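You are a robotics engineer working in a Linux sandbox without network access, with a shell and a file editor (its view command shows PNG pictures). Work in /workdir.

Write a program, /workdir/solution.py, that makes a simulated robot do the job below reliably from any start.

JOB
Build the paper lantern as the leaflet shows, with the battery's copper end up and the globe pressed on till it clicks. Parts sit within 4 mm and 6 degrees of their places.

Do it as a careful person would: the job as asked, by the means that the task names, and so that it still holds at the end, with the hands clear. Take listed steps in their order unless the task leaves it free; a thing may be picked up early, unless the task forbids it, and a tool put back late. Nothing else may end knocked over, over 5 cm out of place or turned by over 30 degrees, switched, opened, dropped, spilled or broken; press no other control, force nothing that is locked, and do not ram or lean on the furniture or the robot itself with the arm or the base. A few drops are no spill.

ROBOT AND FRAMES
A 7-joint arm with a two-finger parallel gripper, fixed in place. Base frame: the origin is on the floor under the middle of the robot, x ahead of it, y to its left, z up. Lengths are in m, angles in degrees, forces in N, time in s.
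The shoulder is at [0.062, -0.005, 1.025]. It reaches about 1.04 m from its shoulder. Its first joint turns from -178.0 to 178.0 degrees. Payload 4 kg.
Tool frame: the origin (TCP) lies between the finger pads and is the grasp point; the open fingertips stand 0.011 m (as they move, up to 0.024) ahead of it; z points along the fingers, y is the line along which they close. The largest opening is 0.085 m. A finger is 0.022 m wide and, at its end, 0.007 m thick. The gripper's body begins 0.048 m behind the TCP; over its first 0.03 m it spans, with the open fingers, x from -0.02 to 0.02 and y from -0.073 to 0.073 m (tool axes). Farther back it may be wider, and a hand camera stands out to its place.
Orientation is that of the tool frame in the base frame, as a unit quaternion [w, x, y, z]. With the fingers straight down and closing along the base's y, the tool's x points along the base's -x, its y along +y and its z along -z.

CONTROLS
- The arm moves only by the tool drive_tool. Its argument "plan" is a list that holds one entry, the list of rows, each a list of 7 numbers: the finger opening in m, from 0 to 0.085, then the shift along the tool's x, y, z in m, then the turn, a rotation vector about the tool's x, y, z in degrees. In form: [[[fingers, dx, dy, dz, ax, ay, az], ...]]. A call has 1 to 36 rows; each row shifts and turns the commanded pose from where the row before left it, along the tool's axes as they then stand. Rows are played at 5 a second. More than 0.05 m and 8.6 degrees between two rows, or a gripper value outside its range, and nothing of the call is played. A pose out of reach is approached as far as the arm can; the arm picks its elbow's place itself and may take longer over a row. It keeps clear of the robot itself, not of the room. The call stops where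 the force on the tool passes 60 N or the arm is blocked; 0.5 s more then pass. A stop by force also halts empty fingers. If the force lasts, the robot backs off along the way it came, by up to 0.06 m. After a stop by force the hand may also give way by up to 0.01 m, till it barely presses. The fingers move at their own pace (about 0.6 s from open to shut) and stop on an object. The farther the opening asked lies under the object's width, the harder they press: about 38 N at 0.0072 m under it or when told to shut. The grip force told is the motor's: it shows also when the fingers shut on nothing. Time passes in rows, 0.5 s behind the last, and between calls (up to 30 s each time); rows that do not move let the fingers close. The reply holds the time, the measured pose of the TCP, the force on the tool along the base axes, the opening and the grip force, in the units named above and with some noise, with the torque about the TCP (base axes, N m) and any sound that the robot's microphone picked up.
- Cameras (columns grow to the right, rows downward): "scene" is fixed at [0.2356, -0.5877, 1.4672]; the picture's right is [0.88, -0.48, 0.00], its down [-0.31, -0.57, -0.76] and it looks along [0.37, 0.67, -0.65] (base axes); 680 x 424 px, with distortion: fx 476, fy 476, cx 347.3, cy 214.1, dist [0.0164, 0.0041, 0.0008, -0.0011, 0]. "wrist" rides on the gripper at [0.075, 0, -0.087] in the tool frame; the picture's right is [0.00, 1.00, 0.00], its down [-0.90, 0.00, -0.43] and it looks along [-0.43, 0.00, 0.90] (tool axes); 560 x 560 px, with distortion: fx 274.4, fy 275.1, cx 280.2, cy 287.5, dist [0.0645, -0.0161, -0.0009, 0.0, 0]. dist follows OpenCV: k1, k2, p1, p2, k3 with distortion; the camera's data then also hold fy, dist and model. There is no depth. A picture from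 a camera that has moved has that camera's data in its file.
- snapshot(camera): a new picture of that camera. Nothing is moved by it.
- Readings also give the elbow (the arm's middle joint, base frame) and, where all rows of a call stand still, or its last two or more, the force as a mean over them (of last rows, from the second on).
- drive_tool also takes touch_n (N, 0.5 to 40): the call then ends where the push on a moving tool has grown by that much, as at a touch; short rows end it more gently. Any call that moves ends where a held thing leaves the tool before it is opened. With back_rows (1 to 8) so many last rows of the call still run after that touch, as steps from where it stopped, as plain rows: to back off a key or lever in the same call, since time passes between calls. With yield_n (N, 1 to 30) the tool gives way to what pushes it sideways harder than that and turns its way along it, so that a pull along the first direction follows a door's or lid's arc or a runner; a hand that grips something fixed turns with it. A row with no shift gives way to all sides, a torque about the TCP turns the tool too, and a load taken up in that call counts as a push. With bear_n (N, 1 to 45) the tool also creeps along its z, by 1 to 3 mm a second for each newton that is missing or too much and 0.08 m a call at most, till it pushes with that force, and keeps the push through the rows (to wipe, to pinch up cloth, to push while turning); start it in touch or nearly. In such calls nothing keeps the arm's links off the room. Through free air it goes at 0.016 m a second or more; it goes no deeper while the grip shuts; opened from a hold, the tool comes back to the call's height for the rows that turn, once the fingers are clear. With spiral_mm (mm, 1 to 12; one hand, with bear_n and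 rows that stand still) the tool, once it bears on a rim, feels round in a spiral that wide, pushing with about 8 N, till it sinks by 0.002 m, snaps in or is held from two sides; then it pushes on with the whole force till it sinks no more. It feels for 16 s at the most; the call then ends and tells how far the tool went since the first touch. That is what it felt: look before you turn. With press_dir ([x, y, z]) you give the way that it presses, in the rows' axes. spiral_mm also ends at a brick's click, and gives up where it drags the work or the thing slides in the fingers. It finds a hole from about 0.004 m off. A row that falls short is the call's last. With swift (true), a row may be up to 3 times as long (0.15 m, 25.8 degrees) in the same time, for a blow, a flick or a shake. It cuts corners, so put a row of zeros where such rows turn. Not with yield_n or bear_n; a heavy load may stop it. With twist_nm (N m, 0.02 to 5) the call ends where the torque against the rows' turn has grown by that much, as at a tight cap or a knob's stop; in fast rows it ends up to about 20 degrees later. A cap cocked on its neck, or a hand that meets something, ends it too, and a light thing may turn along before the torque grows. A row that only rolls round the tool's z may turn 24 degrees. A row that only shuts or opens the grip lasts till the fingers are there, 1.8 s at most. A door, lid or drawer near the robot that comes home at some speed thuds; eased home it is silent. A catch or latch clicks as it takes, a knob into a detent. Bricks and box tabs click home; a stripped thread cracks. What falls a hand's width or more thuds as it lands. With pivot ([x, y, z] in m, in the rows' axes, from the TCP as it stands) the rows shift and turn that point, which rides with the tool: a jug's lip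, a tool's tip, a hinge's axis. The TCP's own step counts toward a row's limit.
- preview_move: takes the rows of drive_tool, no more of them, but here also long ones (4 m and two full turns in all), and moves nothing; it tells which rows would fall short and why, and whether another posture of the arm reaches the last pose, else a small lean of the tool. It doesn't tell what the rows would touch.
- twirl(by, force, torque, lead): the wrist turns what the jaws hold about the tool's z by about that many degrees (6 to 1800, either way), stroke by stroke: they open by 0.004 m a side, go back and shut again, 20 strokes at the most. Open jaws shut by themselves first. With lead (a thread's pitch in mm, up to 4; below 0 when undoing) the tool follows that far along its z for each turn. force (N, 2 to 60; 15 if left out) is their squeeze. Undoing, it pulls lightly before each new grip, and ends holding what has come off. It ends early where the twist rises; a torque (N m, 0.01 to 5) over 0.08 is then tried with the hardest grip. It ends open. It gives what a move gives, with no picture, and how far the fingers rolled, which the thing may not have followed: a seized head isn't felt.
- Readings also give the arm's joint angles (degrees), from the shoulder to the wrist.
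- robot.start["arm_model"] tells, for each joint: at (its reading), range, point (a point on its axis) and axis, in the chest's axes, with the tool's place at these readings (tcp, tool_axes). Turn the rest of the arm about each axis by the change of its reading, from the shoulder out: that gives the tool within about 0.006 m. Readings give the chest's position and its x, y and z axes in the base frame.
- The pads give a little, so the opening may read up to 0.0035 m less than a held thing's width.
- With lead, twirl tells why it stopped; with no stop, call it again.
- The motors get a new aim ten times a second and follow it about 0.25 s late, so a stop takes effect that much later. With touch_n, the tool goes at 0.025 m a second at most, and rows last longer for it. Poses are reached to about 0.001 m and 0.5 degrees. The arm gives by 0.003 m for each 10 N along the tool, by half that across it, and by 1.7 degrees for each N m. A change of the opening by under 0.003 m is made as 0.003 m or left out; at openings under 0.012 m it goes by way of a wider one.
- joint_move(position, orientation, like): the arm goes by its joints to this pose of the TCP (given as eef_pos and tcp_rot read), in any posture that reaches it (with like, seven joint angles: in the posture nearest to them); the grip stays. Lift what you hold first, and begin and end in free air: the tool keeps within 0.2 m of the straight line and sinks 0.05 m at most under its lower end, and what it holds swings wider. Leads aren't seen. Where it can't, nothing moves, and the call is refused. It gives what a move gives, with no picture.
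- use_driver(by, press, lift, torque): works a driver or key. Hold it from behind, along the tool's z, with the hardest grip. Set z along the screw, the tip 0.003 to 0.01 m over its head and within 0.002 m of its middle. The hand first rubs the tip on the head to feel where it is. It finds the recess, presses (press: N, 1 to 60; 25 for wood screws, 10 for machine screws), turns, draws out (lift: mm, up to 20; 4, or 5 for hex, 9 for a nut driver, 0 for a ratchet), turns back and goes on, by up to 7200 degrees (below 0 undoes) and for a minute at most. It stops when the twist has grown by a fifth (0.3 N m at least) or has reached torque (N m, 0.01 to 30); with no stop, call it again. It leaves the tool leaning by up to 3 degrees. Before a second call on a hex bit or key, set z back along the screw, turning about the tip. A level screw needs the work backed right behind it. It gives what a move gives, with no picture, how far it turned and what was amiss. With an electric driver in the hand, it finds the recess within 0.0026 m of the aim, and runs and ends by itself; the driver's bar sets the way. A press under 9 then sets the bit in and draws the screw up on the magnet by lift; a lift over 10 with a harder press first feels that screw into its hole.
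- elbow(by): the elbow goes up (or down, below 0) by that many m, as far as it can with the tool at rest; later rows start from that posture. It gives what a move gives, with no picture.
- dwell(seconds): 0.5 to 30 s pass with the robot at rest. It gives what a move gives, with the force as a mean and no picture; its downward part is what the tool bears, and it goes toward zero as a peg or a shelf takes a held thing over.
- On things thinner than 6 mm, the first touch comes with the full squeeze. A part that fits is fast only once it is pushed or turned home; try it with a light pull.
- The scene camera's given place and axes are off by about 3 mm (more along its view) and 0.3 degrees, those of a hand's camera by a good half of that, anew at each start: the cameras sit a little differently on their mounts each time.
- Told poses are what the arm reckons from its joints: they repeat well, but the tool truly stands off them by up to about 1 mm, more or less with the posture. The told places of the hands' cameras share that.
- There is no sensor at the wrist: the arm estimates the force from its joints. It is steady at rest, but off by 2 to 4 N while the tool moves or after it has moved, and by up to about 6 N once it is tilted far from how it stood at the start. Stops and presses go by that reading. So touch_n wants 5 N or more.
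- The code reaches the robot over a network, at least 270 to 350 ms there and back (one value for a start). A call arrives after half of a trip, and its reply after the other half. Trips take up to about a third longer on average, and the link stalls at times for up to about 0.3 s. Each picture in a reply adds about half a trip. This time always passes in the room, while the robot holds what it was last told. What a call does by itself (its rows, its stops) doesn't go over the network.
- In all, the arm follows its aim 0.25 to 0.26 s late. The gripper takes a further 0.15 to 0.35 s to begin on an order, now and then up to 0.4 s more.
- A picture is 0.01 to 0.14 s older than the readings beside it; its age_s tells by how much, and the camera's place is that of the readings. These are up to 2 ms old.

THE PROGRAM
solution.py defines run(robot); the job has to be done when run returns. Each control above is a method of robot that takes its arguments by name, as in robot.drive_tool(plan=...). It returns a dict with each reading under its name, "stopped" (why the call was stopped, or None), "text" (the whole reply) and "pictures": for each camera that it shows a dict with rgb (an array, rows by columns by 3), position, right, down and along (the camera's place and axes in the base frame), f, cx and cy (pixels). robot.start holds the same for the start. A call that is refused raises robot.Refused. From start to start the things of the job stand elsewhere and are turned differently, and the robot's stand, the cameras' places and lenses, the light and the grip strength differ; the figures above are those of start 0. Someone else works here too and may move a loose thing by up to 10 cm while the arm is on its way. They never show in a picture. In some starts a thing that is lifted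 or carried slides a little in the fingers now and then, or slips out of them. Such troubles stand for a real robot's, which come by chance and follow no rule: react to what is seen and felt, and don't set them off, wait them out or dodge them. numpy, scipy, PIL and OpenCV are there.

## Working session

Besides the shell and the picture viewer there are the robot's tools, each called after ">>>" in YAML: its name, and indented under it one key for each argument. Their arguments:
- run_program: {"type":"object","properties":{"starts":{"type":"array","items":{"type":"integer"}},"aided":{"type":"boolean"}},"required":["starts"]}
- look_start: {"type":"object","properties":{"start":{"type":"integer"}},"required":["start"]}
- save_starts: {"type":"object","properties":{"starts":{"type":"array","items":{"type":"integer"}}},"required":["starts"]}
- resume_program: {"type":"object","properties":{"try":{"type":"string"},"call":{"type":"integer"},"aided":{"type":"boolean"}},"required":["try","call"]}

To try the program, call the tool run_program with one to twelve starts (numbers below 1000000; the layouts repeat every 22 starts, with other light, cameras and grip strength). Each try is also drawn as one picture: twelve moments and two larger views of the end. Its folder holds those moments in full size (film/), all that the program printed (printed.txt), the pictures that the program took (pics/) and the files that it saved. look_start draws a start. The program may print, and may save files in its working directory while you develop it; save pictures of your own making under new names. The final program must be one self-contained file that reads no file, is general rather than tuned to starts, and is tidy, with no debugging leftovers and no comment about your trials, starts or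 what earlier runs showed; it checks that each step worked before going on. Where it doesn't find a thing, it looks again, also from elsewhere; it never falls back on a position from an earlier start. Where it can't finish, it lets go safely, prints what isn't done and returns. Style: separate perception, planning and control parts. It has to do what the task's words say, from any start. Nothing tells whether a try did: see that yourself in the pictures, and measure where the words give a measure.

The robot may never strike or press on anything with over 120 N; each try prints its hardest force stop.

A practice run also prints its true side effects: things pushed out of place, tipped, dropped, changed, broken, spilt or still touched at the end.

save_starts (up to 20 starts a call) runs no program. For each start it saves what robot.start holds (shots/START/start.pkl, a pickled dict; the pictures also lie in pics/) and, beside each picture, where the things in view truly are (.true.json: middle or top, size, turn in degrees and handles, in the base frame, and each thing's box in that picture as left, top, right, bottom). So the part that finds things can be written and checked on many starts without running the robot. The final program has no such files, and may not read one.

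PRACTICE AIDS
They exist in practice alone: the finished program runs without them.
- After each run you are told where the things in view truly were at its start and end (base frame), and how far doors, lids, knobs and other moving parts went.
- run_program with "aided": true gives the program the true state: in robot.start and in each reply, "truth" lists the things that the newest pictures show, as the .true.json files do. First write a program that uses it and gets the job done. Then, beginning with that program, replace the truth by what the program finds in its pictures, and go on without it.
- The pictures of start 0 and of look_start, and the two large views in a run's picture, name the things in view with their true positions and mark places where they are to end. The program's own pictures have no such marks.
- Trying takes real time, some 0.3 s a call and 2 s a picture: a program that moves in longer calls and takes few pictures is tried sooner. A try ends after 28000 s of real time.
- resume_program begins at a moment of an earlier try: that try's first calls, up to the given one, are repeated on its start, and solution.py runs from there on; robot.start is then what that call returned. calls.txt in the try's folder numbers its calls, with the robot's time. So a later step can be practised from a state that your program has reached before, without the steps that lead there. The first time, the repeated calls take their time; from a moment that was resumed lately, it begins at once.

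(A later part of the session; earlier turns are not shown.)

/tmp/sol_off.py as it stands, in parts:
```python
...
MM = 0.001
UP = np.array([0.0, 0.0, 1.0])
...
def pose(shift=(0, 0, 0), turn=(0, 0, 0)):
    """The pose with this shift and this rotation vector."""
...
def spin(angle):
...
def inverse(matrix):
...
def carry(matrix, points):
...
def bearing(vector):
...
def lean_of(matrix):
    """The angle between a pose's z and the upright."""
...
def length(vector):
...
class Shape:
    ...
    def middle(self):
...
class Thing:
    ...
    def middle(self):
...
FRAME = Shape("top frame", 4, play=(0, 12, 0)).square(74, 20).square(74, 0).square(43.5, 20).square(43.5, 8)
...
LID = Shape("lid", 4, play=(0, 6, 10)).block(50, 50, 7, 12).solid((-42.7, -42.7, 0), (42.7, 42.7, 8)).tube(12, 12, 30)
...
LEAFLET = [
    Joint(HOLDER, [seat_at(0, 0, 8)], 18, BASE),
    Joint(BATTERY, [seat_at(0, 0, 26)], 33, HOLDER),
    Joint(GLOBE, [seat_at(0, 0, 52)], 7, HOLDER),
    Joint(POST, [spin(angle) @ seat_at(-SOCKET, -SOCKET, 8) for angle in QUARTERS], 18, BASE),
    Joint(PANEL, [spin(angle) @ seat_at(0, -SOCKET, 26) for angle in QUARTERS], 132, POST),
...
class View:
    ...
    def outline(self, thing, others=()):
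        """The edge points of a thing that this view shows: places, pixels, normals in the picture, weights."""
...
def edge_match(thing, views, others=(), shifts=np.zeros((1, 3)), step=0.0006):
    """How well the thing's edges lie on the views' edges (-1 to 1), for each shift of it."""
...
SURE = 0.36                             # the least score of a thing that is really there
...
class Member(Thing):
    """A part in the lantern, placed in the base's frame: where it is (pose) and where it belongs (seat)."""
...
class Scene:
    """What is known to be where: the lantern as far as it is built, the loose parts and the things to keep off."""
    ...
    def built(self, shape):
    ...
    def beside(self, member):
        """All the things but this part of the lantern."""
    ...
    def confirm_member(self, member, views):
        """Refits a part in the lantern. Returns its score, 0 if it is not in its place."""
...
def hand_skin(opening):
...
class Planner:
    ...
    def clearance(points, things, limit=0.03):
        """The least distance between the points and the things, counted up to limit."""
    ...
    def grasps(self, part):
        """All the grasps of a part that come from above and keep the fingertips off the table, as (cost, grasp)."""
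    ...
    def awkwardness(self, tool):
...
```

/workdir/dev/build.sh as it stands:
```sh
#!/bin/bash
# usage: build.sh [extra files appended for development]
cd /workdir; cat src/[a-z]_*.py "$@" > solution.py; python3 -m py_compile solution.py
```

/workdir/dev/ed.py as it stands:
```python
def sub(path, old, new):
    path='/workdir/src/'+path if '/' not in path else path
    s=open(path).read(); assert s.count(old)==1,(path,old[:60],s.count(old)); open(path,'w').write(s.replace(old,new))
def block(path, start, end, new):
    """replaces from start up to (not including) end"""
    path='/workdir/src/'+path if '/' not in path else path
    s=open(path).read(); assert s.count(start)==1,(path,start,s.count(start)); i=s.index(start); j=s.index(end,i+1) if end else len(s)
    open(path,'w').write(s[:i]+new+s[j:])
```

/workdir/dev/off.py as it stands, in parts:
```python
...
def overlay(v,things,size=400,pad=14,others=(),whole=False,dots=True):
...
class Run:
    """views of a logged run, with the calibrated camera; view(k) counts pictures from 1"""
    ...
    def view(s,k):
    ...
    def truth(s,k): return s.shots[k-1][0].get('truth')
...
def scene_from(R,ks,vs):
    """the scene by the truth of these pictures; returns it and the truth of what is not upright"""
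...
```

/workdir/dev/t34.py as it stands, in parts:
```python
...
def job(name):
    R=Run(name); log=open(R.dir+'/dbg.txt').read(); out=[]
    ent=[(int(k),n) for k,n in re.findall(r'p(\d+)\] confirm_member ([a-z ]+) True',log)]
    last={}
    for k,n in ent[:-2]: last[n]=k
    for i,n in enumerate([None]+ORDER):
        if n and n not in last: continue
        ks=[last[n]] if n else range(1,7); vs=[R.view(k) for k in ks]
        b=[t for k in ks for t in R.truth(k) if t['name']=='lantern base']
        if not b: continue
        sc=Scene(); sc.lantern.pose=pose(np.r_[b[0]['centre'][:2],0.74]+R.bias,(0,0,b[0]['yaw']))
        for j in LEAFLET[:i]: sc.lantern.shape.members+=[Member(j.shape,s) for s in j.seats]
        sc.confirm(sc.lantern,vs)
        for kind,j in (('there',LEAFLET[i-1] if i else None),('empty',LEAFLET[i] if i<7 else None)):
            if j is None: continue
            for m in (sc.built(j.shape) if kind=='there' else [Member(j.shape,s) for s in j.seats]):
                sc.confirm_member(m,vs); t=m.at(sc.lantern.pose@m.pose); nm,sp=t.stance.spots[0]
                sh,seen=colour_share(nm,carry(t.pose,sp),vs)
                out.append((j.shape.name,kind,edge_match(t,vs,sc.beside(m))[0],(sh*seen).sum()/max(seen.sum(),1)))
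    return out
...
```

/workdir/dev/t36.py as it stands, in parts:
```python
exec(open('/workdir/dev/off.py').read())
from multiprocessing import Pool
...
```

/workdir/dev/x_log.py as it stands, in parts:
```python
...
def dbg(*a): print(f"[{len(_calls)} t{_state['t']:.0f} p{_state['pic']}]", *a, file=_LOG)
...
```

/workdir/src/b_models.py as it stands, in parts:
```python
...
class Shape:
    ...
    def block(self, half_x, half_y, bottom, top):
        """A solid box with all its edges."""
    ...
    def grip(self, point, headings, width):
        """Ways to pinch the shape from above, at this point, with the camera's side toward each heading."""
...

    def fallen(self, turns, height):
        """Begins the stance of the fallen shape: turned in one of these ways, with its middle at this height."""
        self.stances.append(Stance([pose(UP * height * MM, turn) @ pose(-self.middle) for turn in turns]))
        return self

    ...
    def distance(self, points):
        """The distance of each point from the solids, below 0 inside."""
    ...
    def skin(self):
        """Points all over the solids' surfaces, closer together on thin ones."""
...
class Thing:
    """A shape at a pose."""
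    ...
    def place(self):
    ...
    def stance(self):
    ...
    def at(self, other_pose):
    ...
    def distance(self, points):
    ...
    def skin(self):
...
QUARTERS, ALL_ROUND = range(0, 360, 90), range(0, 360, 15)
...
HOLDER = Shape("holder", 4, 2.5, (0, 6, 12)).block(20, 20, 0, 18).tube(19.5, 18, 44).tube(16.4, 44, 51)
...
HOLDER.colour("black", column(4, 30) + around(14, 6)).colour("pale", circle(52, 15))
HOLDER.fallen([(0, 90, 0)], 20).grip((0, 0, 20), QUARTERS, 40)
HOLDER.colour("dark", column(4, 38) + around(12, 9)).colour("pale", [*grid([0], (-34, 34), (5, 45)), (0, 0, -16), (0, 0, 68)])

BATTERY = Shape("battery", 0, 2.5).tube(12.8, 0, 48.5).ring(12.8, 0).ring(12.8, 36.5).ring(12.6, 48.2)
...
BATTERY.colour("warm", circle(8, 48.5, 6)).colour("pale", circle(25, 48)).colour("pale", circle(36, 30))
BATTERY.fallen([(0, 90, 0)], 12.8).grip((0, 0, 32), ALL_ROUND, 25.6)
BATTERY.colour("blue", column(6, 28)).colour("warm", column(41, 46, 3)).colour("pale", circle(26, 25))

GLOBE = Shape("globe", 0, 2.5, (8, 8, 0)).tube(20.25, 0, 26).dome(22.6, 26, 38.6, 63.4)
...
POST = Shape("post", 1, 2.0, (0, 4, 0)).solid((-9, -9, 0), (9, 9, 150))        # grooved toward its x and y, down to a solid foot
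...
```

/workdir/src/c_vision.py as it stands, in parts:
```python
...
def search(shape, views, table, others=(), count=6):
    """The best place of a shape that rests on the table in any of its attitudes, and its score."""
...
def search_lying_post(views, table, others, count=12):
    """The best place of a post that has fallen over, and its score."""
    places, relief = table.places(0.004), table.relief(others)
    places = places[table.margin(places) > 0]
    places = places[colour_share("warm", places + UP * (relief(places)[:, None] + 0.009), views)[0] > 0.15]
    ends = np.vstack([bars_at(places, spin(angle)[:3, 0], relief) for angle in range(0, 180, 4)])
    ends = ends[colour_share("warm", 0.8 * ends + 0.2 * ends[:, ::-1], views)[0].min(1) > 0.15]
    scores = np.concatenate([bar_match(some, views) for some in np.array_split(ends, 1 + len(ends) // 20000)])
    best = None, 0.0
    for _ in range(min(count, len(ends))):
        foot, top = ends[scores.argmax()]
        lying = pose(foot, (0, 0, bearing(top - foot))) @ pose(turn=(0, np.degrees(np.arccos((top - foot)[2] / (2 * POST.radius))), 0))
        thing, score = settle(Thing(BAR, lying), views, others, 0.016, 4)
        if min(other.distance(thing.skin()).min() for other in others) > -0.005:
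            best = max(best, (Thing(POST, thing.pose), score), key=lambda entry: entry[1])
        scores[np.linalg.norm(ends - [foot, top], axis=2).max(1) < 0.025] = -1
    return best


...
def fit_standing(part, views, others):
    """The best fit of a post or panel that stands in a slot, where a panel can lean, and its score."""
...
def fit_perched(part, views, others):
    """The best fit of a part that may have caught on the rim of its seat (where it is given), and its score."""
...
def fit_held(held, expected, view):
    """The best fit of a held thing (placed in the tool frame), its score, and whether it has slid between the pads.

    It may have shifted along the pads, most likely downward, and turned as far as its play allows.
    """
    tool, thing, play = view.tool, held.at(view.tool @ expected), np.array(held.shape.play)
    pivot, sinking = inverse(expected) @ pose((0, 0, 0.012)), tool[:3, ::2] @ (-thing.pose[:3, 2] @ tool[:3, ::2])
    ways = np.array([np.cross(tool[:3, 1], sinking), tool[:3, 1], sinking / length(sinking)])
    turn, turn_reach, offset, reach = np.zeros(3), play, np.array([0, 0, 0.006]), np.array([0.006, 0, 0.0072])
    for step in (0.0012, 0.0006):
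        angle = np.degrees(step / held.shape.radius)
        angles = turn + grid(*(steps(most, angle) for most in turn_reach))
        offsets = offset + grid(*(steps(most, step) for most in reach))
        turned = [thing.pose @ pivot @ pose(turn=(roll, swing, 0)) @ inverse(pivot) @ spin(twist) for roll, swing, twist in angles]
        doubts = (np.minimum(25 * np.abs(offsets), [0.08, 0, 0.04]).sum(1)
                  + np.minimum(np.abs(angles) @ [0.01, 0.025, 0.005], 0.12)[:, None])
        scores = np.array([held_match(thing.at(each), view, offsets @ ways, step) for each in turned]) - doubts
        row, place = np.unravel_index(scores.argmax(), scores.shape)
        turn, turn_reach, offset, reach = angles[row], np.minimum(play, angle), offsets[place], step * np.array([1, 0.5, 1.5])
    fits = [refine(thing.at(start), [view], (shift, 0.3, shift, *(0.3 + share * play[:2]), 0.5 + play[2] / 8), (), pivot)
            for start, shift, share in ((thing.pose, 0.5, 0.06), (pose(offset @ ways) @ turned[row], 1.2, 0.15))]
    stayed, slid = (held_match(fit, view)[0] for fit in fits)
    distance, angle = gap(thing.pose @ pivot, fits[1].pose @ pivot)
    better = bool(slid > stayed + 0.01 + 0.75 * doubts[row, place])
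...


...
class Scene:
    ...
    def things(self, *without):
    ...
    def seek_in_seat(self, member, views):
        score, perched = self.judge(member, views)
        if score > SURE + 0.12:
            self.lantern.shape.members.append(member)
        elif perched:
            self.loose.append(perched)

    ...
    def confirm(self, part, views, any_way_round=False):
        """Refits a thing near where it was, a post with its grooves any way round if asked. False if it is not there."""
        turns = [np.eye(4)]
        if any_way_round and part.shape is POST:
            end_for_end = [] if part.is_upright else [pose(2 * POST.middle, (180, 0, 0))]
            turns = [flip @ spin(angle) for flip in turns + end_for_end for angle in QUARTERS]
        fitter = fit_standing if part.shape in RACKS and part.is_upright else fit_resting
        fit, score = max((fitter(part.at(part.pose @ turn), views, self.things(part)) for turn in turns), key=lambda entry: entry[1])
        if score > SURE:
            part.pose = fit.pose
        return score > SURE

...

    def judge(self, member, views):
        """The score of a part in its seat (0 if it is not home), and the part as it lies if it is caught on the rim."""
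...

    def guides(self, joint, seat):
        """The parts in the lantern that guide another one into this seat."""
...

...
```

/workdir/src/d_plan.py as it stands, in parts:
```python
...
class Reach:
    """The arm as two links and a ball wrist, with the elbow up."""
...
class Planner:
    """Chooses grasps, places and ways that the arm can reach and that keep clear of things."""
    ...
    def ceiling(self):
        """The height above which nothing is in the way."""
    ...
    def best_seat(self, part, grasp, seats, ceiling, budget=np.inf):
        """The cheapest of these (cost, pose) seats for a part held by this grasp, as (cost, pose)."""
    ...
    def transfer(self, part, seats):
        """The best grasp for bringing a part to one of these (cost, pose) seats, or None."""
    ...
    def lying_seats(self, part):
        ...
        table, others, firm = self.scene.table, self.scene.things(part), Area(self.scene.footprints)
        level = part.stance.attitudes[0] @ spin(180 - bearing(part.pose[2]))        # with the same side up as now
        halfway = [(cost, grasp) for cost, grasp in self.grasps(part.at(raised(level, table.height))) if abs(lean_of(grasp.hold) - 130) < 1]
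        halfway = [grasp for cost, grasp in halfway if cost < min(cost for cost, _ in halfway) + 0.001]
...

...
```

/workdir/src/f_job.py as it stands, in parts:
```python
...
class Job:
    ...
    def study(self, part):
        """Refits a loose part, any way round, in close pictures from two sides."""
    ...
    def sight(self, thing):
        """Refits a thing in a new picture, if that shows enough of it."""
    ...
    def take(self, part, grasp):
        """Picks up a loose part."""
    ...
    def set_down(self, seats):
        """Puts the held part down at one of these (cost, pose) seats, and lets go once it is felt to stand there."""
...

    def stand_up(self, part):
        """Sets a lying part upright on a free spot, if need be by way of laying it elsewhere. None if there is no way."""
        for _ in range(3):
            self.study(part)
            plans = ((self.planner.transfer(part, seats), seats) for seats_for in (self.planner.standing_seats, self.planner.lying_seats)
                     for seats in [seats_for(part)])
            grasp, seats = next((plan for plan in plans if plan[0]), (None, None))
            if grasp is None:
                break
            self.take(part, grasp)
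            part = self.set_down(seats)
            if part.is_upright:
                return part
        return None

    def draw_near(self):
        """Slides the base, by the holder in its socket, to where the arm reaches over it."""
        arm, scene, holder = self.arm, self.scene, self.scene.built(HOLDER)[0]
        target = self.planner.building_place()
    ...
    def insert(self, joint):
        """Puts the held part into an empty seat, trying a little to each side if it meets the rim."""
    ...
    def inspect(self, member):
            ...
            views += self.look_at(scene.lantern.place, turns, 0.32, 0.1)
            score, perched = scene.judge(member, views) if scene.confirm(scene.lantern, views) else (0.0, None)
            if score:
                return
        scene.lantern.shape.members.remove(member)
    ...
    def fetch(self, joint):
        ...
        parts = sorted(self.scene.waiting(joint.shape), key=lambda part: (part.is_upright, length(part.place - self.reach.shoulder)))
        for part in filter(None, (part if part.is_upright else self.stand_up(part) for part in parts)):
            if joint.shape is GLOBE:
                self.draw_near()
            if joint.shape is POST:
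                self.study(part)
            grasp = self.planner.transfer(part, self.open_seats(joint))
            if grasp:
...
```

View /tmp/a.png

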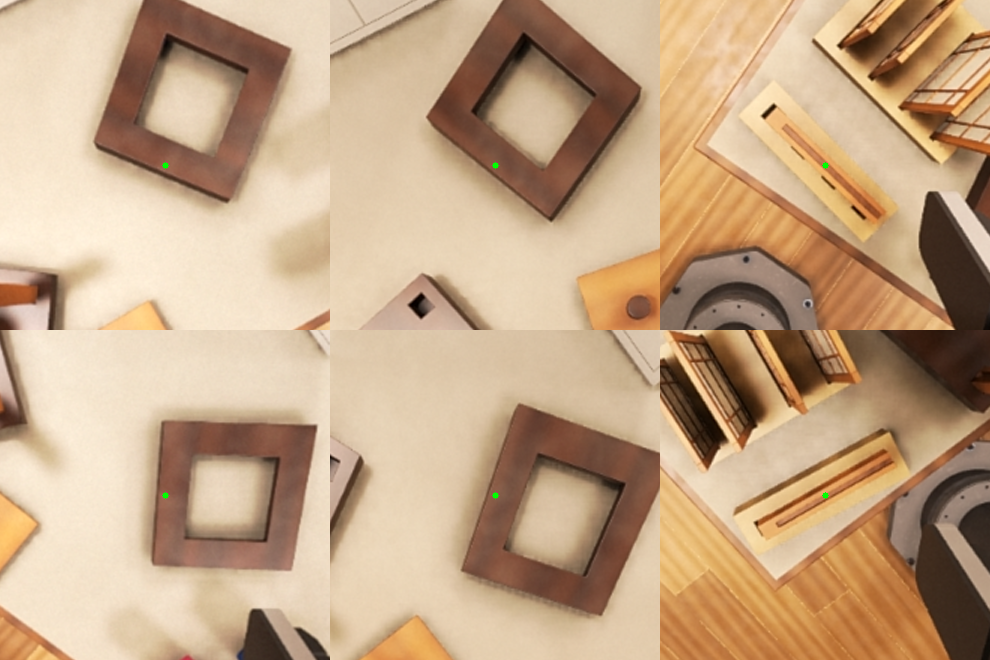

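```bash
cd /workdir && cat > /tmp/e1.py <<'E'
import sys; sys.path.insert(0,'/workdir/dev')
from ed import *
sub('c_vision.py','''        if min(other.distance(thing.skin()).min() for other in others) > -0.005:
''','''        if min(other.distance(carry(thing.pose, np.linspace(0, POST.top, 16))).min() for other in others) > 0.004:
''')
sub('c_vision.py','''            end_for_end = [] if part.is_upright else [pose(2 * POST.middle, (180, 0, 0))]
''','''            is_in_stand = part.is_upright and part.place[2] > self.table.height + 0.003
            end_for_end = [] if is_in_stand else [pose(2 * POST.middle, (180, 0, 0))]
''')
sub('c_vision.py','''    pivot, sinking = inverse(expected) @ pose((0, 0, 0.012)), tool[:3, ::2] @ (-thing.pose[:3, 2] @ tool[:3, ::2])
''','''    pivot = inverse(expected) @ pose((0, 0, 0.012))
    sinking = tool[:3, ::2] @ ((0, 0.02) - thing.pose[:3, 2] @ tool[:3, ::2])
''')
sub('b_models.py','''    def fallen(self, turns, height):
''','''    def grip_ends(self, height):
        """Ways to pinch the shape end to end, for where its sides cannot be got at."""
        self.stances[-1].grips += [(pose(UP * height * MM / 2, (roll, 0, 0)), height * MM) for roll in (90, -90)]
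        return self

    def fallen(self, turns, height):
''')
sub('b_models.py','.grip((0, 0, 20), QUARTERS, 40)\n','.grip((0, 0, 20), QUARTERS, 40).grip_ends(51)\n')
sub('b_models.py','.grip((0, 0, 32), ALL_ROUND, 25.6)\n','.grip((0, 0, 32), ALL_ROUND, 25.6).grip_ends(50)\n')
sub('d_plan.py','''        level = part.stance.attitudes[0] @ spin(180 - bearing(part.pose[2]))        # with the same side up as now
''','''        level = part.stance.attitudes[0] @ spin(180 - 90 * round(bearing(part.pose[2]) / 90))       # the same side up as now
''')
block('f_job.py','    def stand_up(self, part):','    def draw_near','''    def stand_up(self, part):
        """Sees to it that a part stands the right way up, if need be by way of laying it elsewhere. None if there is no way."""
        for _ in range(6):
            self.study(part)
            if part.is_upright:
                return part
            for seats_for in (self.planner.standing_seats, self.planner.lying_seats):
                seats = seats_for(part)
                grasp = self.planner.transfer(part, seats)
                if grasp:
                    break
            else:
                return None
            self.take(part, grasp)
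            part = self.set_down(seats)
        return None

''')
sub('f_job.py','''        for part in filter(None, (part if part.is_upright else self.stand_up(part) for part in parts)):
            if joint.shape is GLOBE:
                self.draw_near()
            if joint.shape is POST:
                self.study(part)
''','''        for part in filter(None, (part if part.is_upright and part.shape is not POST else self.stand_up(part) for part in parts)):
            if joint.shape is GLOBE:
                self.draw_near()
''')
E
python3 /tmp/e1.py && cat > dev/t41.py <<'E'
exec(open('/workdir/dev/off.py').read())
# upside-down post: detection and planning
R=Run('025_start61'); sc,odd=scene_from(R,range(68,80),[R.view(k) for k in range(68,80)])
sc.loose=[p for p in sc.loose if length(p.place[:2]-(0.587,0.114))>0.01 and p.shape not in (HOLDER,BATTERY,GLOBE)]
vs=[R.view(87),R.view(88)]
part=Thing(POST,pose(np.r_[0.570,-0.171,0.74]+R.bias,(0,0,90))); sc.loose.append(part)
turns=[flip@spin(a) for flip in (np.eye(4),pose(2*POST.middle,(180,0,0))) for a in QUARTERS]
print([round(fit_standing(part.at(part.pose@t),vs,sc.things(part))[1],2) for t in turns])
print(sc.confirm(part,vs,True),lean_of(part.pose),part.middle, sc.confirm(part,vs,True),lean_of(part.pose),part.middle)
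Pl=Planner(Reach(R.d['start']),sc); out=''
def tilt(m): return f'{180-lean_of(m):.0f}'
for _ in range(3):
    for f in (Pl.standing_seats,Pl.lying_seats):
        t0=time.time(); seats=f(part); g=Pl.transfer(part,seats); out+=f' | {f.__name__[:5]} {len(seats)} {time.time()-t0:.0f}s'
        if g: break
    if not g: out+=' FAIL'; break
    sc.loose.remove(part); c,seat=Pl.best_seat(part,g,seats,Pl.ceiling()); out+=f' z{g.hold[2,3]*1e3:.0f} {tilt(part.pose@g.hold)}>{tilt(seat@g.hold)} lean {lean_of(seat):.0f}'
    part=part.at(seat); sc.loose.append(part)
    if part.is_upright: break
print(out)
# right way up
R=Run('025_start49'); log=open(R.dir+'/dbg.txt').read()
import re
for k in [int(k) for k in re.findall(r'p(\d+)\] transfer post \[',log)]:
    t=[t for t in R.truth(k) if t['name']=='grooved post' and t['tilt']<5 and t['centre'][2]<0.817]
    if t:
        vs=[R.view(k-1),R.view(k)]; part=Thing(POST,pose(np.r_[t[0]['centre'][:2],0.74]+R.bias,(0,0,t[0]['yaw'])))
        print(k,[round(fit_standing(part.at(part.pose@t),vs,[])[1],2) for t in turns])
E
python3 dev/t41.py; python3 dev/t36.py "[('025_start62',88,0),('025_start50',91,0),('025_start49',75,0),('025_start61',68,0)]"
```

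```text
[np.float64(0.38), np.float64(0.41), np.float64(0.43), np.float64(0.4), np.float64(0.73), np.float64(0.73), np.float64(0.73), np.float64(0.73)]
True 179.99911102687054 [ 0.57  -0.171  0.814] True 179.974093047422 [ 0.57  -0.171  0.815]
 | stand 336 66s | lying 6 65s z77 60>30 lean 90 | stand 336 24s z124 25>65 lean 0
119 [np.float64(0.58), np.float64(0.49), np.float64(0.38), np.float64(0.47), np.float64(0.57), np.float64(0.56), np.float64(0.56), np.float64(0.57)]
025_start62 0.66 [0.569 0.206 0.775] 54s | stand 336 43s z126 25>65 lean 0
025_start50 0.30 [0.594 0.328 0.75 ] 37s (none there)
025_start49 0.60 [0.559 0.315 0.775] 50s | stand 336 9s | lying 8 6s z57 9>10 lean 90 | stand 336 21s z124 25>65 lean 0
025_start61 0.71 [0.525 0.061 0.748] 30s | stand 336 2s | lying 6 2s z115 1>0 lean 90 | stand 336 9s z124 25>65 lean 0
```

```bash
cd /workdir && cat > dev/t42.py <<'E'
exec(open('/workdir/dev/off.py').read())
import re
from multiprocessing import Pool
cv2.setNumThreads(1)
turns=[flip@spin(a) for flip in (np.eye(4),pose(2*POST.middle,(180,0,0))) for a in QUARTERS]
def job(name):
    R=Run(name); log=open(R.dir+'/dbg.txt').read(); out=[]
    for k,x,y in re.findall(r'p(\d+)\] transfer post \[([\d.-]+), ([\d.-]+)',log)[:4:3]:
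        k=int(k); t=min([t for t in R.truth(k) if t['name']=='grooved post'],key=lambda t:length(np.array(t['centre'][:2])-(float(x),float(y))))
        vs=[R.view(k-1),R.view(k)]; part=Thing(POST,pose(np.r_[t['centre'][:2],0.746]+R.bias,(0,0,t['yaw'])))
        s=np.array([fit_standing(part.at(part.pose@t),vs,[])[1] for t in turns]); out.append((round(float(s[:4].max()),2),round(float(s[4:].max()-s[:4].max()),2)))
    return name,out
with Pool(2) as p:
    for r in p.imap(job,[f'019_start{s}' for s in (30,31,33,36,37,40)]+[f'021_start{s}' for s in range(41,47)]): print(*r)
E
python3 dev/t42.py
```

```text
019_start30 [(0.53, -0.05), (0.55, -0.07)]
019_start31 [(0.53, -0.04), (0.53, -0.03)]
019_start33 [(0.56, -0.06), (0.54, 0.02)]
019_start36 [(0.61, -0.03), (0.54, -0.05)]
019_start37 [(0.56, -0.02), (0.59, -0.03)]
019_start40 [(0.51, -0.04), (0.51, -0.03)]
021_start41 [(0.64, -0.04), (0.59, -0.05)]
021_start42 [(0.55, -0.08), (0.5, 0.01)]
021_start43 [(0.56, -0.09), (0.5, 0.02)]
021_start44 [(0.56, -0.07), (0.49, 0.0)]
021_start45 [(0.51, -0.08), (0.48, -0.01)]
021_start46 [(0.56, -0.09), (0.49, 0.03)]
```

```bash
cd /workdir && cat > /tmp/e1.py <<'E'
import sys; sys.path.insert(0,'/workdir/dev')
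from ed import *
sub('c_vision.py','''        fit, score = max((fitter(part.at(part.pose @ turn), views, self.things(part)) for turn in turns), key=lambda entry: entry[1])
''','''        fits = [fitter(part.at(part.pose @ turn), views, self.things(part)) for turn in turns]
        fit, score = max(fits, key=lambda entry: entry[1] - 0.15 * (lean_of(entry[0].pose) > 150))     # a plain end always fits fairly
''')
E
python3 /tmp/e1.py && cat > dev/t43.py <<'E'
exec(open('/workdir/dev/off.py').read())
import re
from multiprocessing import Pool
cv2.setNumThreads(1)
def tilt(m): return f'{180-lean_of(m):.0f}'
def job(name):
    R=Run(name); k0=int(re.search(r'p(\d+)\] DROPPED \(.battery',open(R.dir+'/dbg.txt').read())[1])+1
    ks=range(k0,k0+6); vs=[R.view(i) for i in ks]; sc,odd=scene_from(R,ks,vs); t0=time.time()
    th,score=search(BATTERY,vs,sc.table,sc.things()); out=f"{name} {score:.2f} {th.middle} {time.time()-t0:.0f}s"
    sc.loose.append(th); Pl=Planner(Reach(R.d['start']),sc); part=th
    for _ in range(3):
        for f in (Pl.standing_seats,Pl.lying_seats):
            t0=time.time(); seats=f(part); g=Pl.transfer(part,seats); out+=f' | {f.__name__[:5]} {len(seats)} {time.time()-t0:.0f}s'
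            if g: break
        if not g: return out+' FAIL'
        sc.loose.remove(part); c,seat=Pl.best_seat(part,g,seats,Pl.ceiling()); out+=f' w{g.width*1e3:.0f} {tilt(part.pose@g.hold)}>{tilt(seat@g.hold)} lean {lean_of(seat):.0f}'
        part=part.at(seat); sc.loose.append(part)
        if part.is_upright: return out
    return out+' FAIL'
with Pool(2) as p:
    for r in p.imap(job,sys.argv[1:]): print(r,flush=True)
E
python3 dev/t43.py 025_start52 025_start60 025_start49 025_start50 025_start61 025_start62
```

```text
025_start52 0.48 [0.517 0.265 0.752] 5s | stand 336 2s | lying 59 4s FAIL
025_start60 0.54 [0.52  0.129 0.752] 2s | stand 336 3s | lying 64 3s w50 0>0 lean 90 | stand 336 8s w26 35>55 lean 0
025_start49 0.56 [0.517 0.237 0.753] 4s | stand 336 10s | lying 58 3s w50 0>0 lean 90 | stand 336 14s w26 50>40 lean 0
025_start50 0.62 [ 0.584 -0.071  0.753] 2s | stand 312 9s | lying 67 3s w50 0>0 lean 90 | stand 312 13s w26 35>55 lean 0
025_start61 0.61 [ 0.623 -0.136  0.752] 2s | stand 240 9s w26 40>50 lean 0
025_start62 0.51 [0.51  0.057 0.751] 4s | stand 144 8s w26 35>55 lean 0
```

```bash
cd /workdir && cat > dev/t38.py <<'E'
exec(open('/workdir/dev/off.py').read())
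import re
R=Run('025_start52'); k0=int(re.search(r'p(\d+)\] DROPPED \(.battery',open(R.dir+'/dbg.txt').read())[1])+1
ks=range(k0,k0+6); vs=[R.view(i) for i in ks]; sc,odd=scene_from(R,ks,vs)
th,score=search(BATTERY,vs,sc.table,sc.things()); sc.loose.append(th); Pl=Planner(Reach(R.d['start']),sc)
print(odd, th.pose)
ims=[overlay(R.view(k),[th],450,60) for k in (k0+6,k0+7)]
cv2.imwrite('/tmp/a.png',np.hstack(ims))
for cost,g in Pl.grasps(th):
    if g.width>0.04 and g.opening<0.06 and cost<2.2:
        tool=th.pose@g.hold; h=carry(tool,hand_skin(round(g.opening,3)))
        print(round(180-lean_of(tool)),round(bearing(tool[:,1])+90),round(Pl.awkwardness(tool),1),[(t.shape.name,round(Pl.clearance(h,[t])*1e3,1)) for t in sc.things(th) if Pl.clearance(h,[t])<0.004])
E
python3 dev/t38.py | cut -c1-200 | head -30
```

```text
[{'name': 'battery', 'centre': [0.518, 0.266, 0.753], 'size': [0.026, 0.026, 0.05], 'yaw': 0.0, 'tilt': 90, 'foot_top_z': [0.736, 0.769]}, {'name': 'lamp globe', 'centre': [0.474, -0.02, 0.763], 'size
 [ 0.    -0.003  1.     0.241]
 [-1.    -0.     0.     0.752]
 [ 0.     0.     0.     1.   ]]
```

View /tmp/a.png

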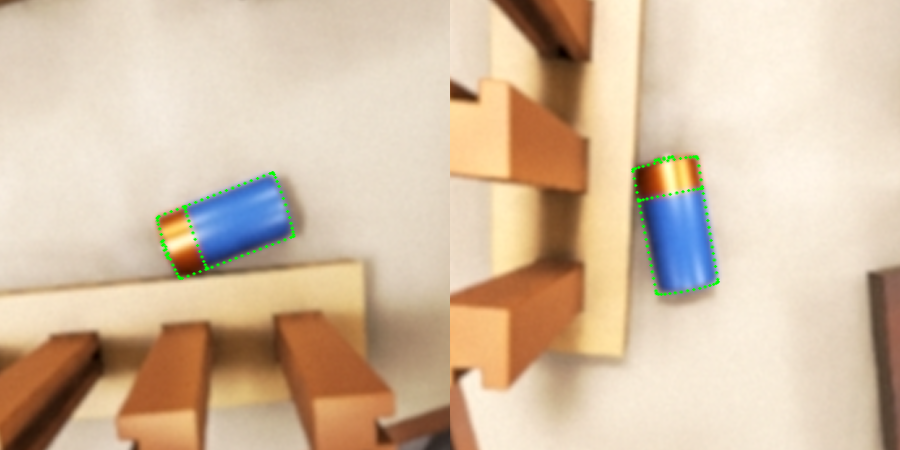

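```bash
cd /workdir && cat > /tmp/e1.py <<'E'
import sys; sys.path.insert(0,'/workdir/dev')
from ed import *
sub('b_models.py','''        self.stances[-1].grips += [(pose(UP * height * MM / 2, (roll, 0, 0)), height * MM) for roll in (90, -90)]
''','''        for aside, roll in itertools.product((0, -6, 6), (90, -90)):
            self.stances[-1].grips.append((pose(np.array([0, aside, height / 2]) * MM, (roll, 0, 0)), height * MM))
''')
E
python3 /tmp/e1.py && python3 dev/t43.py 025_start52 025_start60 025_start49 025_start50; grep -n "DROPPED" -B1 runs/025_start52/dbg.txt runs/025_start60/dbg.txt; sed -n 55,64p runs/025_start52/calls.txt | cut -c1-150;  cat dev/x_fall.py
```

```text
025_start52 0.48 [0.517 0.265 0.752] 5s | stand 336 5s | lying 59 6s w50 10>10 lean 90 | stand 336 14s w26 35>55 lean 0
025_start60 0.54 [0.52  0.129 0.752] 2s | stand 336 5s | lying 64 4s w50 0>0 lean 90 | stand 336 11s w26 35>55 lean 0
025_start49 0.56 [0.517 0.237 0.753] 2s | stand 336 13s | lying 58 5s w50 0>0 lean 90 | stand 336 13s w26 35>55 lean 0
025_start50 0.62 [ 0.584 -0.071  0.753] 2s | stand 312 11s | lying 67 5s w50 0>0 lean 90 | stand 312 15s w26 35>55 lean 0
runs/025_start52/dbg.txt-16-[58 t154 p21]    stop:  z 0.9767 heard: thud
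runs/025_start52/dbg.txt:17:[59 t155 p21] DROPPED ('battery', 0) [0.67 0.15 0.98]
--
runs/025_start60/dbg.txt-17-[57 t151 p21] choose_seat [0.69, 0.04, 0.826] head -32 tilt 0 
runs/025_start60/dbg.txt:18:[59 t155 p21] DROPPED ('battery', 0) [0.53 0.09 0.92]
55 147.6 s drive_tool
56 149.8 s drive_tool
57 150.1 s snapshot
58 153.9 s drive_tool
59 155.3 s drive_tool
60 157.1 s drive_tool
61 160.9 s drive_tool
62 161.3 s snapshot
63 164.3 s drive_tool
64 164.6 s snapshot


def _build(self):
    self.survey(); rng = np.random.default_rng(int(self.arm.robot.start['pictures']['wrist']['rgb'].sum()))
    for shape in _KINDS:
        try:
            part = min(self.scene.waiting(shape), key=lambda thing: length(thing.place - self.reach.shoulder))
            hold = shape.stances[0].grips[0][0] @ pose((0, 0, 0.011 - fingertip(shape.stances[0].grips[0][1])))
            grasp = self.planner.transfer(part, [(0, t) for t in shape.twins(part.pose)])
            self.take(part, grasp); h = rng.uniform(0.01, 0.14); n = int(h / 0.02) + 1
            path = [self.aim0] if False else [self.arm.aim] + [raised(self.arm.aim, h * (k + 1) / n) for k in range(n + 1)]
            rows = [[0.0 if k < n - 1 else max(0.013, grasp.width + 0.004), *map(float, twist_of(inverse(a) @ b))] for k, (a, b) in enumerate(zip(path, path[1:]))]
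            self.arm._note(self.arm._call('drive_tool', plan=[rows])); self.arm.anchor(); self.held = None; self.arm.width = 0.03
            self.rise(0.03); self.look()
            dbg('FELL', shape.name, f'{h + 0.03:.2f}', part.middle.round(3).tolist())
        except Trouble:
            self.held = None; self.scene.loose = [p for p in self.scene.loose if p is not part]
    self.arm.grip(0.085); dbg('FIRST', _state['pic'] + 1)
    self.look_from(pointing(*station) for station in OVERVIEW + SECOND_LOOK)
Job.build = _build
```

```bash
cd /workdir && dev/build.sh dev/x_log.py dev/x_resume.py
```

```text
(no output)
```

>>> resume_program:
  try: "025_start52"
  call: 60
  aided: true

```text
start 52: the program ran to its end; ended at 908 s after 335 calls; force stops 0; side effects: none; picture: runs/026_start52/film.png
truly, at the start (base frame, m): lantern base middle [0.669, 0.153, 0.753], turned -1.0 degrees; lamp holder middle [0.5, 0.145, 0.765], turned 152.0 degrees; battery middle [0.579, 0.033, 0.765], turned -175.0 degrees; grooved post middle [0.502, 0.379, 0.821], turned 75.0 degrees; paper panel middle [0.692, 0.427, 0.811], turned -5.0 degrees; grooved post middle [0.491, 0.337, 0.821], turned 165.0 degrees; paper panel middle [0.689, 0.39, 0.811], turned -5.0 degrees; grooved post middle [0.48, 0.294, 0.821], turned 75.0 degrees; paper panel middle [0.684, 0.339, 0.811], turned -5.0 degrees; grooved post middle [0.469, 0.252, 0.821], turned 165.0 degrees; paper panel middle [0.681, 0.296, 0.811], turned -5.0 degrees; top frame middle [0.766, -0.143, 0.75], turned 76.0 degrees; lantern lid middle [0.587, -0.142, 0.755], turned 22.0 degrees; lamp globe middle [0.474, -0.02, 0.763], turned 33.0 degrees; pink conditioner bottle middle [0.48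, -0.295, 0.798], turned -96.0 degrees; blue shampoo bottle middle [0.565, -0.34, 0.798], turned -85.0 degrees
truly, at the end (base frame, m): lantern base middle [0.614, 0.125, 0.753], turned -1.0 degrees; battery middle [0.518, 0.266, 0.753], turned 0.0 degrees; grooved post middle [0.559, 0.181, 0.823], turned -91.0 degrees; paper panel middle [0.559, 0.127, 0.831], turned 90.0 degrees; paper panel middle [0.615, 0.18, 0.831], turned -1.0 degrees; grooved post middle [0.558, 0.071, 0.823], turned -1.0 degrees; grooved post middle [0.669, 0.18, 0.823], turned 179.0 degrees; top frame middle [0.613, 0.126, 0.899], turned 89.0 degrees; lantern lid middle [0.614, 0.126, 0.917], turned 90.0 degrees; post stand middle [0.486, 0.316, 0.754], turned -104.0 degrees; panel stand middle [0.686, 0.365, 0.753], turned -95.0 degrees; lantern leaflet middle [0.931, 0.18, 0.873], turned -91.0 degrees
The lantern is built.
```

```bash
cd /workdir && head -24 runs/026_start52/dbg.txt | cut -c1-170
```

```text
[23 t208 p10] calibrate [0.64 2.85 1.39 0.09 0.09 0.25] z 0.7400 [0.73] 
[24 t211 p10] find_bottles [[0.48, -0.3], [0.563, -0.34], [0.473, -0.388]] 
[24 t211 p10] confirm_member holder True 0.73 0.3 0.2 0.1 -0.0 0.2 -0.0 
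[24 t211 p10] confirm_member battery True 0.52 -0.1 0.1 -0.1 -0.0 -0.0 0.0 
[24 t211 p10] confirm_member globe False 0.31 0.0 0.0 0.0 0.0 0.0 0.0 
[24 t211 p10] judge globe NOT HOME False 
[24 t211 p10] resumed with ['holder', 'battery']
[24 t211 p10] fit_standing post 0.45 moved -0.0 0.0 0.0 0.0 -0.0 -0.0 
[24 t211 p10] fit_standing post 0.38 moved 0.1 -0.0 0.0 0.0 -0.0 0.0 
[24 t211 p10] fit_standing post 0.43 moved 0.0 0.1 -0.0 -0.0 -0.0 -0.1 
[24 t211 p10] fit_standing post 0.36 moved 0.2 0.0 -0.0 0.0 0.0 -0.1 
[29 t245 p12] building_place [0.669, 0.153, 0.74] by [-59.64 -30.71  -0.    -0.    -0.     0.  ] span 0.563 
[29 t245 p12] transfer globe [0.481, -0.006, 0.77] head 61 tilt 45 (8s)
[37 t266 p15] fit_resting globe 0.49 moved 0.1 -0.1 0.0 -0.0 -0.0 -0.0 
[38 t269 p15] grip 44.4 
[40 t271 p16] choose_seat [0.672, -0.27, 0.786] head 256 tilt 55 
[51 t305 p18] jump [  -2.    60.3    0.4   38.6   53.3   94.6 -104.6] 
[55 t314 p20] building_place [0.669, 0.153, 0.74] by [-59.64 -30.71  -0.    -0.    -0.     0.  ] span 0.563 
[55 t314 p20] transfer holder [0.67, 0.154, 0.795] head -1 tilt 0 
[58 t323 p20] jump [-32.3  44.9  -0.6  46.7  -7.8  83.1  58. ] 
[67 t339 p23] grip 38.8 
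[71 t347 p24] fit_resting base 0.67 moved 1.2 0.4 -0.0 0.0 0.0 0.1 
[71 t347 p24] transfer globe [0.671, -0.28, 0.791] head 75 tilt 0 
[80 t365 p27] grip 44.4 
```

```bash
cd /workdir && python3 dev/t34.py 019_start30 019_start31 019_start33 019_start36 019_start37 020_start29 020_start34 020_start35 020_start38 020_start39 021_start41 021_start42 021_start43 021_start44 021_start45 021_start46; cat > dev/t38.py <<'E'
exec(open('/workdir/dev/off.py').read())
import re
ims=[]
for name in ['019_start30','019_start31','019_start33','020_start29','021_start41','021_start44']:
    R=Run(name); log=open(R.dir+'/dbg.txt').read(); col=[]
    for n in ('holder','battery'):
        k=int(re.findall(r'p(\d+)\] confirm_member %s True'%n,log)[0]); b=[t for t in R.truth(k) if t['name']=='lantern base'][0]
        col.append(overlay(R.view(k),[Thing(BATTERY,pose(np.r_[b['centre'][:2],0.766]+R.bias))],200,25,dots=False))
    ims.append(np.vstack(col))
cv2.imwrite('/tmp/a.png',np.hstack(ims))
E
python3 dev/t38.py
```

```text
holder there 16 edge [0.69 0.74 0.75 0.78 0.82] colour [0.67 0.75 0.84 1.   1.  ]
holder empty 16 edge [0.1  0.13 0.18 0.19 0.25] colour [0.42 0.48 0.51 0.55 0.63]
battery there 16 edge [0.59 0.68 0.7  0.73 0.78] colour [0.03 0.17 0.67 1.   1.  ]
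battery empty 16 edge [0.13 0.15 0.17 0.26 0.35] colour [0.   0.16 0.3  0.5  0.61]
globe there 16 edge [0.52 0.57 0.61 0.72 0.75] colour [0.   0.   0.   0.   0.01]
globe empty 16 edge [0.15 0.24 0.34 0.43 0.45] colour [0.   0.02 0.07 0.17 0.31]
post there 64 edge [0.3  0.66 0.74 0.81 0.84] colour [0.   0.97 1.   1.   1.  ]
post empty 64 edge [-0.21 -0.03 -0.01  0.02  0.23] colour [0.   0.11 0.25 0.5  1.  ]
panel there 64 edge [0.15 0.48 0.74 0.82 0.87] colour [0.5  0.86 0.97 1.   1.  ]
panel empty 64 edge [-0.21 -0.    0.05  0.39  0.69] colour [0.6  0.67 0.81 0.99 1.  ]
top frame there 16 edge [0.68 0.69 0.72 0.74 0.75] colour [0.75 0.82 0.87 1.   1.  ]
top frame empty 16 edge [0.05 0.09 0.11 0.16 0.22] colour [0.   0.14 0.24 0.27 0.45]
lid there 16 edge [0.79 0.81 0.84 0.85 0.86] colour [0.6  0.87 0.99 1.   1.  ]
lid empty 16 edge [-0.07 -0.04 -0.03 -0.01  0.03] colour [0.07 0.16 0.23 0.4  0.45]
```

View /tmp/a.png

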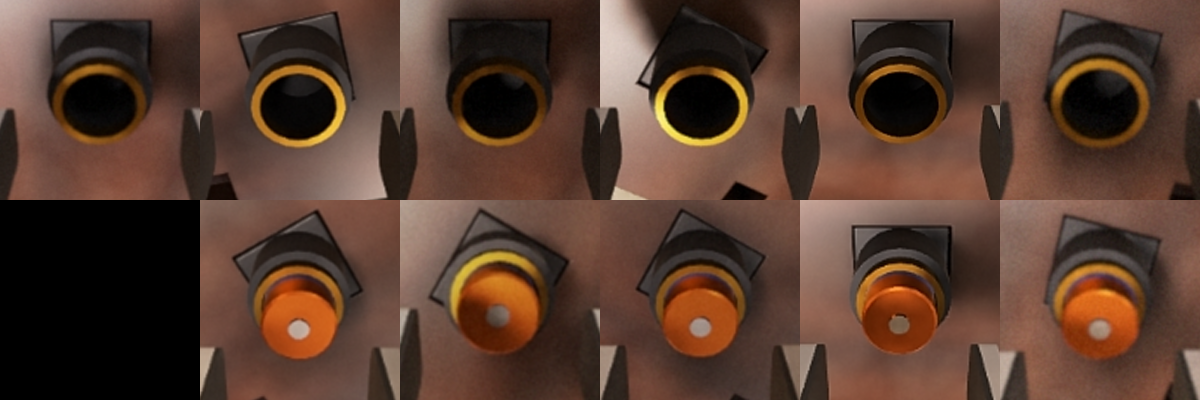

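```bash
cd /workdir && cat > dev/t44.py <<'E'
exec(open('/workdir/dev/off.py').read())
import re
from multiprocessing import Pool
cv2.setNumThreads(1)
ORDER=['holder','battery','globe','post','panel','top frame','lid']
def N(t,vs,o): return sum(v.outline(t,o)[3].sum() for v in vs)
def gain(sc,m,vs):
    rest,*others=sc.beside(m); t=m.at(sc.lantern.pose@m.pose)
    ev=lambda th,o:(edge_match(th,vs,o)[0]-SURE)*(8+N(th,vs,o))
    own=edge_match(t,vs,[rest,*others])[0]; n=8+N(t,vs,[rest,*others])
    return own, own+(ev(rest,[t,*others])-ev(rest,others))/n
def oblique(vs,t):
    return [v for v in vs for s in [v.eye-carry(t.pose,t.shape.top)] if length(s[:2])>0.3*s[2]]
def trial(R,ks,i,extra,tag,out,name):
    vs=[R.view(k) for k in ks]
    b=[t for k in ks for t in R.truth(k) if t['name']=='lantern base']
    if not b: return
    sc=Scene(); sc.lantern.pose=pose(np.r_[b[0]['centre'][:2],0.74]+R.bias,(0,0,b[0]['yaw']))
    for j in LEAFLET[:i]: sc.lantern.shape.members+=[Member(j.shape,s) for s in j.seats]
    sc.confirm(sc.lantern,vs)
    for kind,j in (('there',LEAFLET[i-1] if i else None),('empty',LEAFLET[i] if i<7 else None)):
        if j is None: continue
        ms=sc.built(j.shape) if kind=='there' else [Member(j.shape,s) for s in j.seats]
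        if tag=='close' and kind=='there': ms=[min(ms,key=lambda m:length((sc.lantern.pose@m.pose-vs[0].tool)[:2,3]))]
        for m in ms:
            w=oblique(vs,m.at(sc.lantern.pose@m.pose))
            if w: sc.confirm_member(m,w); out.append((j.shape.name,tag+' '+kind,*gain(sc,m,w),name))
def job(name):
    R=Run(name); log=open(R.dir+'/dbg.txt').read(); out=[]
    if name<'025':
        ent=[(int(k),n) for k,n in re.findall(r'p(\d+)\] confirm_member ([a-z ]+) True',log)]
        last={n:k for k,n in ent[:-2]}
        for i,n in enumerate([None]+ORDER):
            if n and n not in last: continue
            trial(R,[last[n]] if n else range(1,7),i,0,'close' if n else 'far',out,name)
    else:
        for k,n,c in re.findall(r"p(\d+)\] DROPPED \('([a-z ]+)', (\d)",log):
            if c=='0': trial(R,range(int(k)+1,int(k)+7),ORDER.index(n),0,'far',out,name)
        if name=='026_start52': trial(R,range(1,11),1,0,'far',out,name)
    return out
with Pool(2) as p: res=sum(p.map(job,sys.argv[1:]),[])
for n in ORDER:
    for kind in ('close there','close empty','far there','far empty'):
        a=np.array([r[2:4] for r in res if r[:2]==(n,kind)])
        if len(a): print(n,kind,len(a),'own',np.percentile(a[:,0],[0,20,50,80,100]).round(2),'gain',np.percentile(a[:,1],[0,20,50,80,100]).round(2))
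E
python3 dev/t44.py 019_start30 019_start31 019_start33 019_start36 019_start37 020_start29 020_start34 020_start35 020_start38 020_start39 021_start41 021_start42 021_start43 021_start44 021_start45 021_start46 025_start49 025_start50 025_start52 025_start60 025_start61 025_start62 026_start52
```

```text
holder close there 16 own [0.69 0.74 0.75 0.78 0.82] gain [0.73 0.76 0.78 0.81 0.85]
holder far there 7 own [0.71 0.73 0.75 0.76 0.76] gain [0.73 0.75 0.78 0.8  0.81]
holder far empty 16 own [0.1  0.12 0.15 0.17 0.19] gain [0.05 0.06 0.09 0.11 0.13]
battery close there 14 own [0.59 0.65 0.7  0.73 0.78] gain [0.71 0.74 0.76 0.78 0.81]
battery close empty 16 own [0.13 0.15 0.17 0.26 0.35] gain [-0.09 -0.07 -0.04  0.01  0.11]
battery far empty 7 own [0.36 0.39 0.43 0.51 0.52] gain [0.16 0.19 0.21 0.27 0.31]
globe close there 16 own [0.52 0.57 0.61 0.72 0.75] gain [0.81 0.83 0.87 0.92 1.02]
globe close empty 16 own [0.15 0.24 0.34 0.43 0.45] gain [-0.65 -0.41 -0.36 -0.26 -0.19]
globe far there 2 own [0.72 0.73 0.74 0.75 0.76] gain [0.96 0.96 0.97 0.97 0.97]
post close there 16 own [0.6  0.63 0.67 0.72 0.75] gain [0.57 0.67 0.72 0.76 0.8 ]
post close empty 61 own [-0.21 -0.03 -0.01  0.02  0.23] gain [-0.25 -0.12 -0.09 -0.06  0.1 ]
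post far empty 8 own [-0.04 -0.01 -0.    0.01  0.04] gain [-0.13 -0.12 -0.09 -0.08 -0.05]
panel close there 15 own [0.8  0.82 0.82 0.84 0.87] gain [0.73 0.77 0.84 0.88 0.9 ]
panel close empty 52 own [-0.21 -0.    0.03  0.09  0.69] gain [-1.11 -0.77 -0.41 -0.27  0.53]
panel far there 8 own [0.25 0.49 0.67 0.74 0.77] gain [0.3  0.48 0.75 0.9  1.35]
top frame close there 16 own [0.68 0.69 0.72 0.74 0.75] gain [1.43 1.54 1.57 1.58 1.64]
top frame close empty 16 own [0.05 0.09 0.11 0.16 0.22] gain [-1.16 -1.06 -0.96 -0.87 -0.43]
top frame far there 1 own [0.75 0.75 0.75 0.75 0.75] gain [1.26 1.26 1.26 1.26 1.26]
top frame far empty 2 own [0.24 0.24 0.24 0.25 0.25] gain [-0.21 -0.12  0.01  0.14  0.22]
lid close there 16 own [0.79 0.81 0.84 0.85 0.86] gain [1.49 1.57 1.62 1.66 1.73]
lid close empty 16 own [-0.07 -0.04 -0.03 -0.01  0.03] gain [-0.59 -0.41 -0.38 -0.3  -0.22]
lid far empty 1 own [0.01 0.01 0.01 0.01 0.01] gain [-0.45 -0.45 -0.45 -0.45 -0.45]
```

```bash
cd /workdir && cat > /tmp/e1.py <<'E'
import sys; sys.path.insert(0,'/workdir/dev')
from ed import *
block('c_vision.py','    def judge(self, member, views):','    def guides(','''    def shows_member(self, member, views):
        """Whether a part's edges are seen in the lantern, and those that it should hide are not."""
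        def weight(thing, hiding):
            return 8 + sum(view.outline(thing, hiding)[3].sum() for view in views)

        part, (rest, *others) = member.at(self.lantern.pose @ member.pose), self.beside(member)
        with_it, without = ((edge_match(rest, views, hiding)[0] - SURE) * weight(rest, hiding) for hiding in ([part, *others], others))
        return edge_match(part, views, [rest, *others])[0] + (with_it - without) / weight(part, [rest, *others]) > 0.45

    def judge(self, member, views):
        """Whether a part is home in its seat, and the part as it lies if it is caught on the rim."""
        home = member.at(self.lantern.pose @ member.seat)
        sights = [view.eye - carry(home.pose, home.shape.top) for view in views]
        views = [view for view, sight in zip(views, sights) if length(sight[:2]) > 0.3 * sight[2]]     # from above, no height shows
        if not views:
            return False, None
        score = self.confirm_member(member, views)
        if member.shape in (FRAME, LID):        # the others go in so deep that it is felt
            fit, other_score = fit_perched(home, views, self.beside(member))
            if other_score > max(score + 0.06, SURE + 0.1) and fit.middle[2] > home.middle[2] + 0.002:
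                return False, fit
        return score > 0 and self.shows_member(member, views), None

''')
sub('c_vision.py','''        score, perched = self.judge(member, views)
        if score > SURE + 0.12:
''','''        is_home, perched = self.judge(member, views)
        if is_home:
''')
sub('f_job.py','''            score, perched = scene.judge(member, views) if scene.confirm(scene.lantern, views) else (0.0, None)
            if score:
''','''            is_home, perched = scene.judge(member, views) if scene.confirm(scene.lantern, views) else (False, None)
            if is_home:
''')
E
python3 /tmp/e1.py && dev/build.sh dev/x_log.py dev/x_resume.py
```

```text
(no output)
```

>>> resume_program:
  try: "025_start52"
  call: 60
  aided: true

```text
start 52: the program ran to its end; ended at 1193 s after 442 calls; force stops 0; side effects: none; picture: runs/027_start52/film.png
truly, at the start (base frame, m): lantern base middle [0.669, 0.153, 0.753], turned -1.0 degrees; lamp holder middle [0.5, 0.145, 0.765], turned 152.0 degrees; battery middle [0.579, 0.033, 0.765], turned -175.0 degrees; grooved post middle [0.502, 0.379, 0.821], turned 75.0 degrees; paper panel middle [0.692, 0.427, 0.811], turned -5.0 degrees; grooved post middle [0.491, 0.337, 0.821], turned 165.0 degrees; paper panel middle [0.689, 0.39, 0.811], turned -5.0 degrees; grooved post middle [0.48, 0.294, 0.821], turned 75.0 degrees; paper panel middle [0.684, 0.339, 0.811], turned -5.0 degrees; grooved post middle [0.469, 0.252, 0.821], turned 165.0 degrees; paper panel middle [0.681, 0.296, 0.811], turned -5.0 degrees; top frame middle [0.766, -0.143, 0.75], turned 76.0 degrees; lantern lid middle [0.587, -0.142, 0.755], turned 22.0 degrees; lamp globe middle [0.474, -0.02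, 0.763], turned 33.0 degrees; pink conditioner bottle middle [0.48, -0.295, 0.798], turned -96.0 degrees; blue shampoo bottle middle [0.565, -0.34, 0.798], turned -85.0 degrees
truly, at the end (base frame, m): lantern base middle [0.612, 0.125, 0.753], turned 0.0 degrees; grooved post middle [0.557, 0.181, 0.823], turned -90.0 degrees; paper panel middle [0.557, 0.125, 0.831], turned 90.0 degrees; grooved post middle [0.667, 0.18, 0.823], turned 180.0 degrees; paper panel middle [0.613, 0.181, 0.831], turned 0.0 degrees; grooved post middle [0.557, 0.07, 0.823], turned 0.0 degrees; top frame middle [0.613, 0.126, 0.899], turned 0.0 degrees; lantern lid middle [0.613, 0.126, 0.917], turned 0.0 degrees; post stand middle [0.485, 0.315, 0.754], turned -105.0 degrees; panel stand middle [0.686, 0.365, 0.753], turned -95.0 degrees; lantern leaflet middle [0.931, 0.18, 0.873], turned -91.0 degrees
The lantern is built.
```

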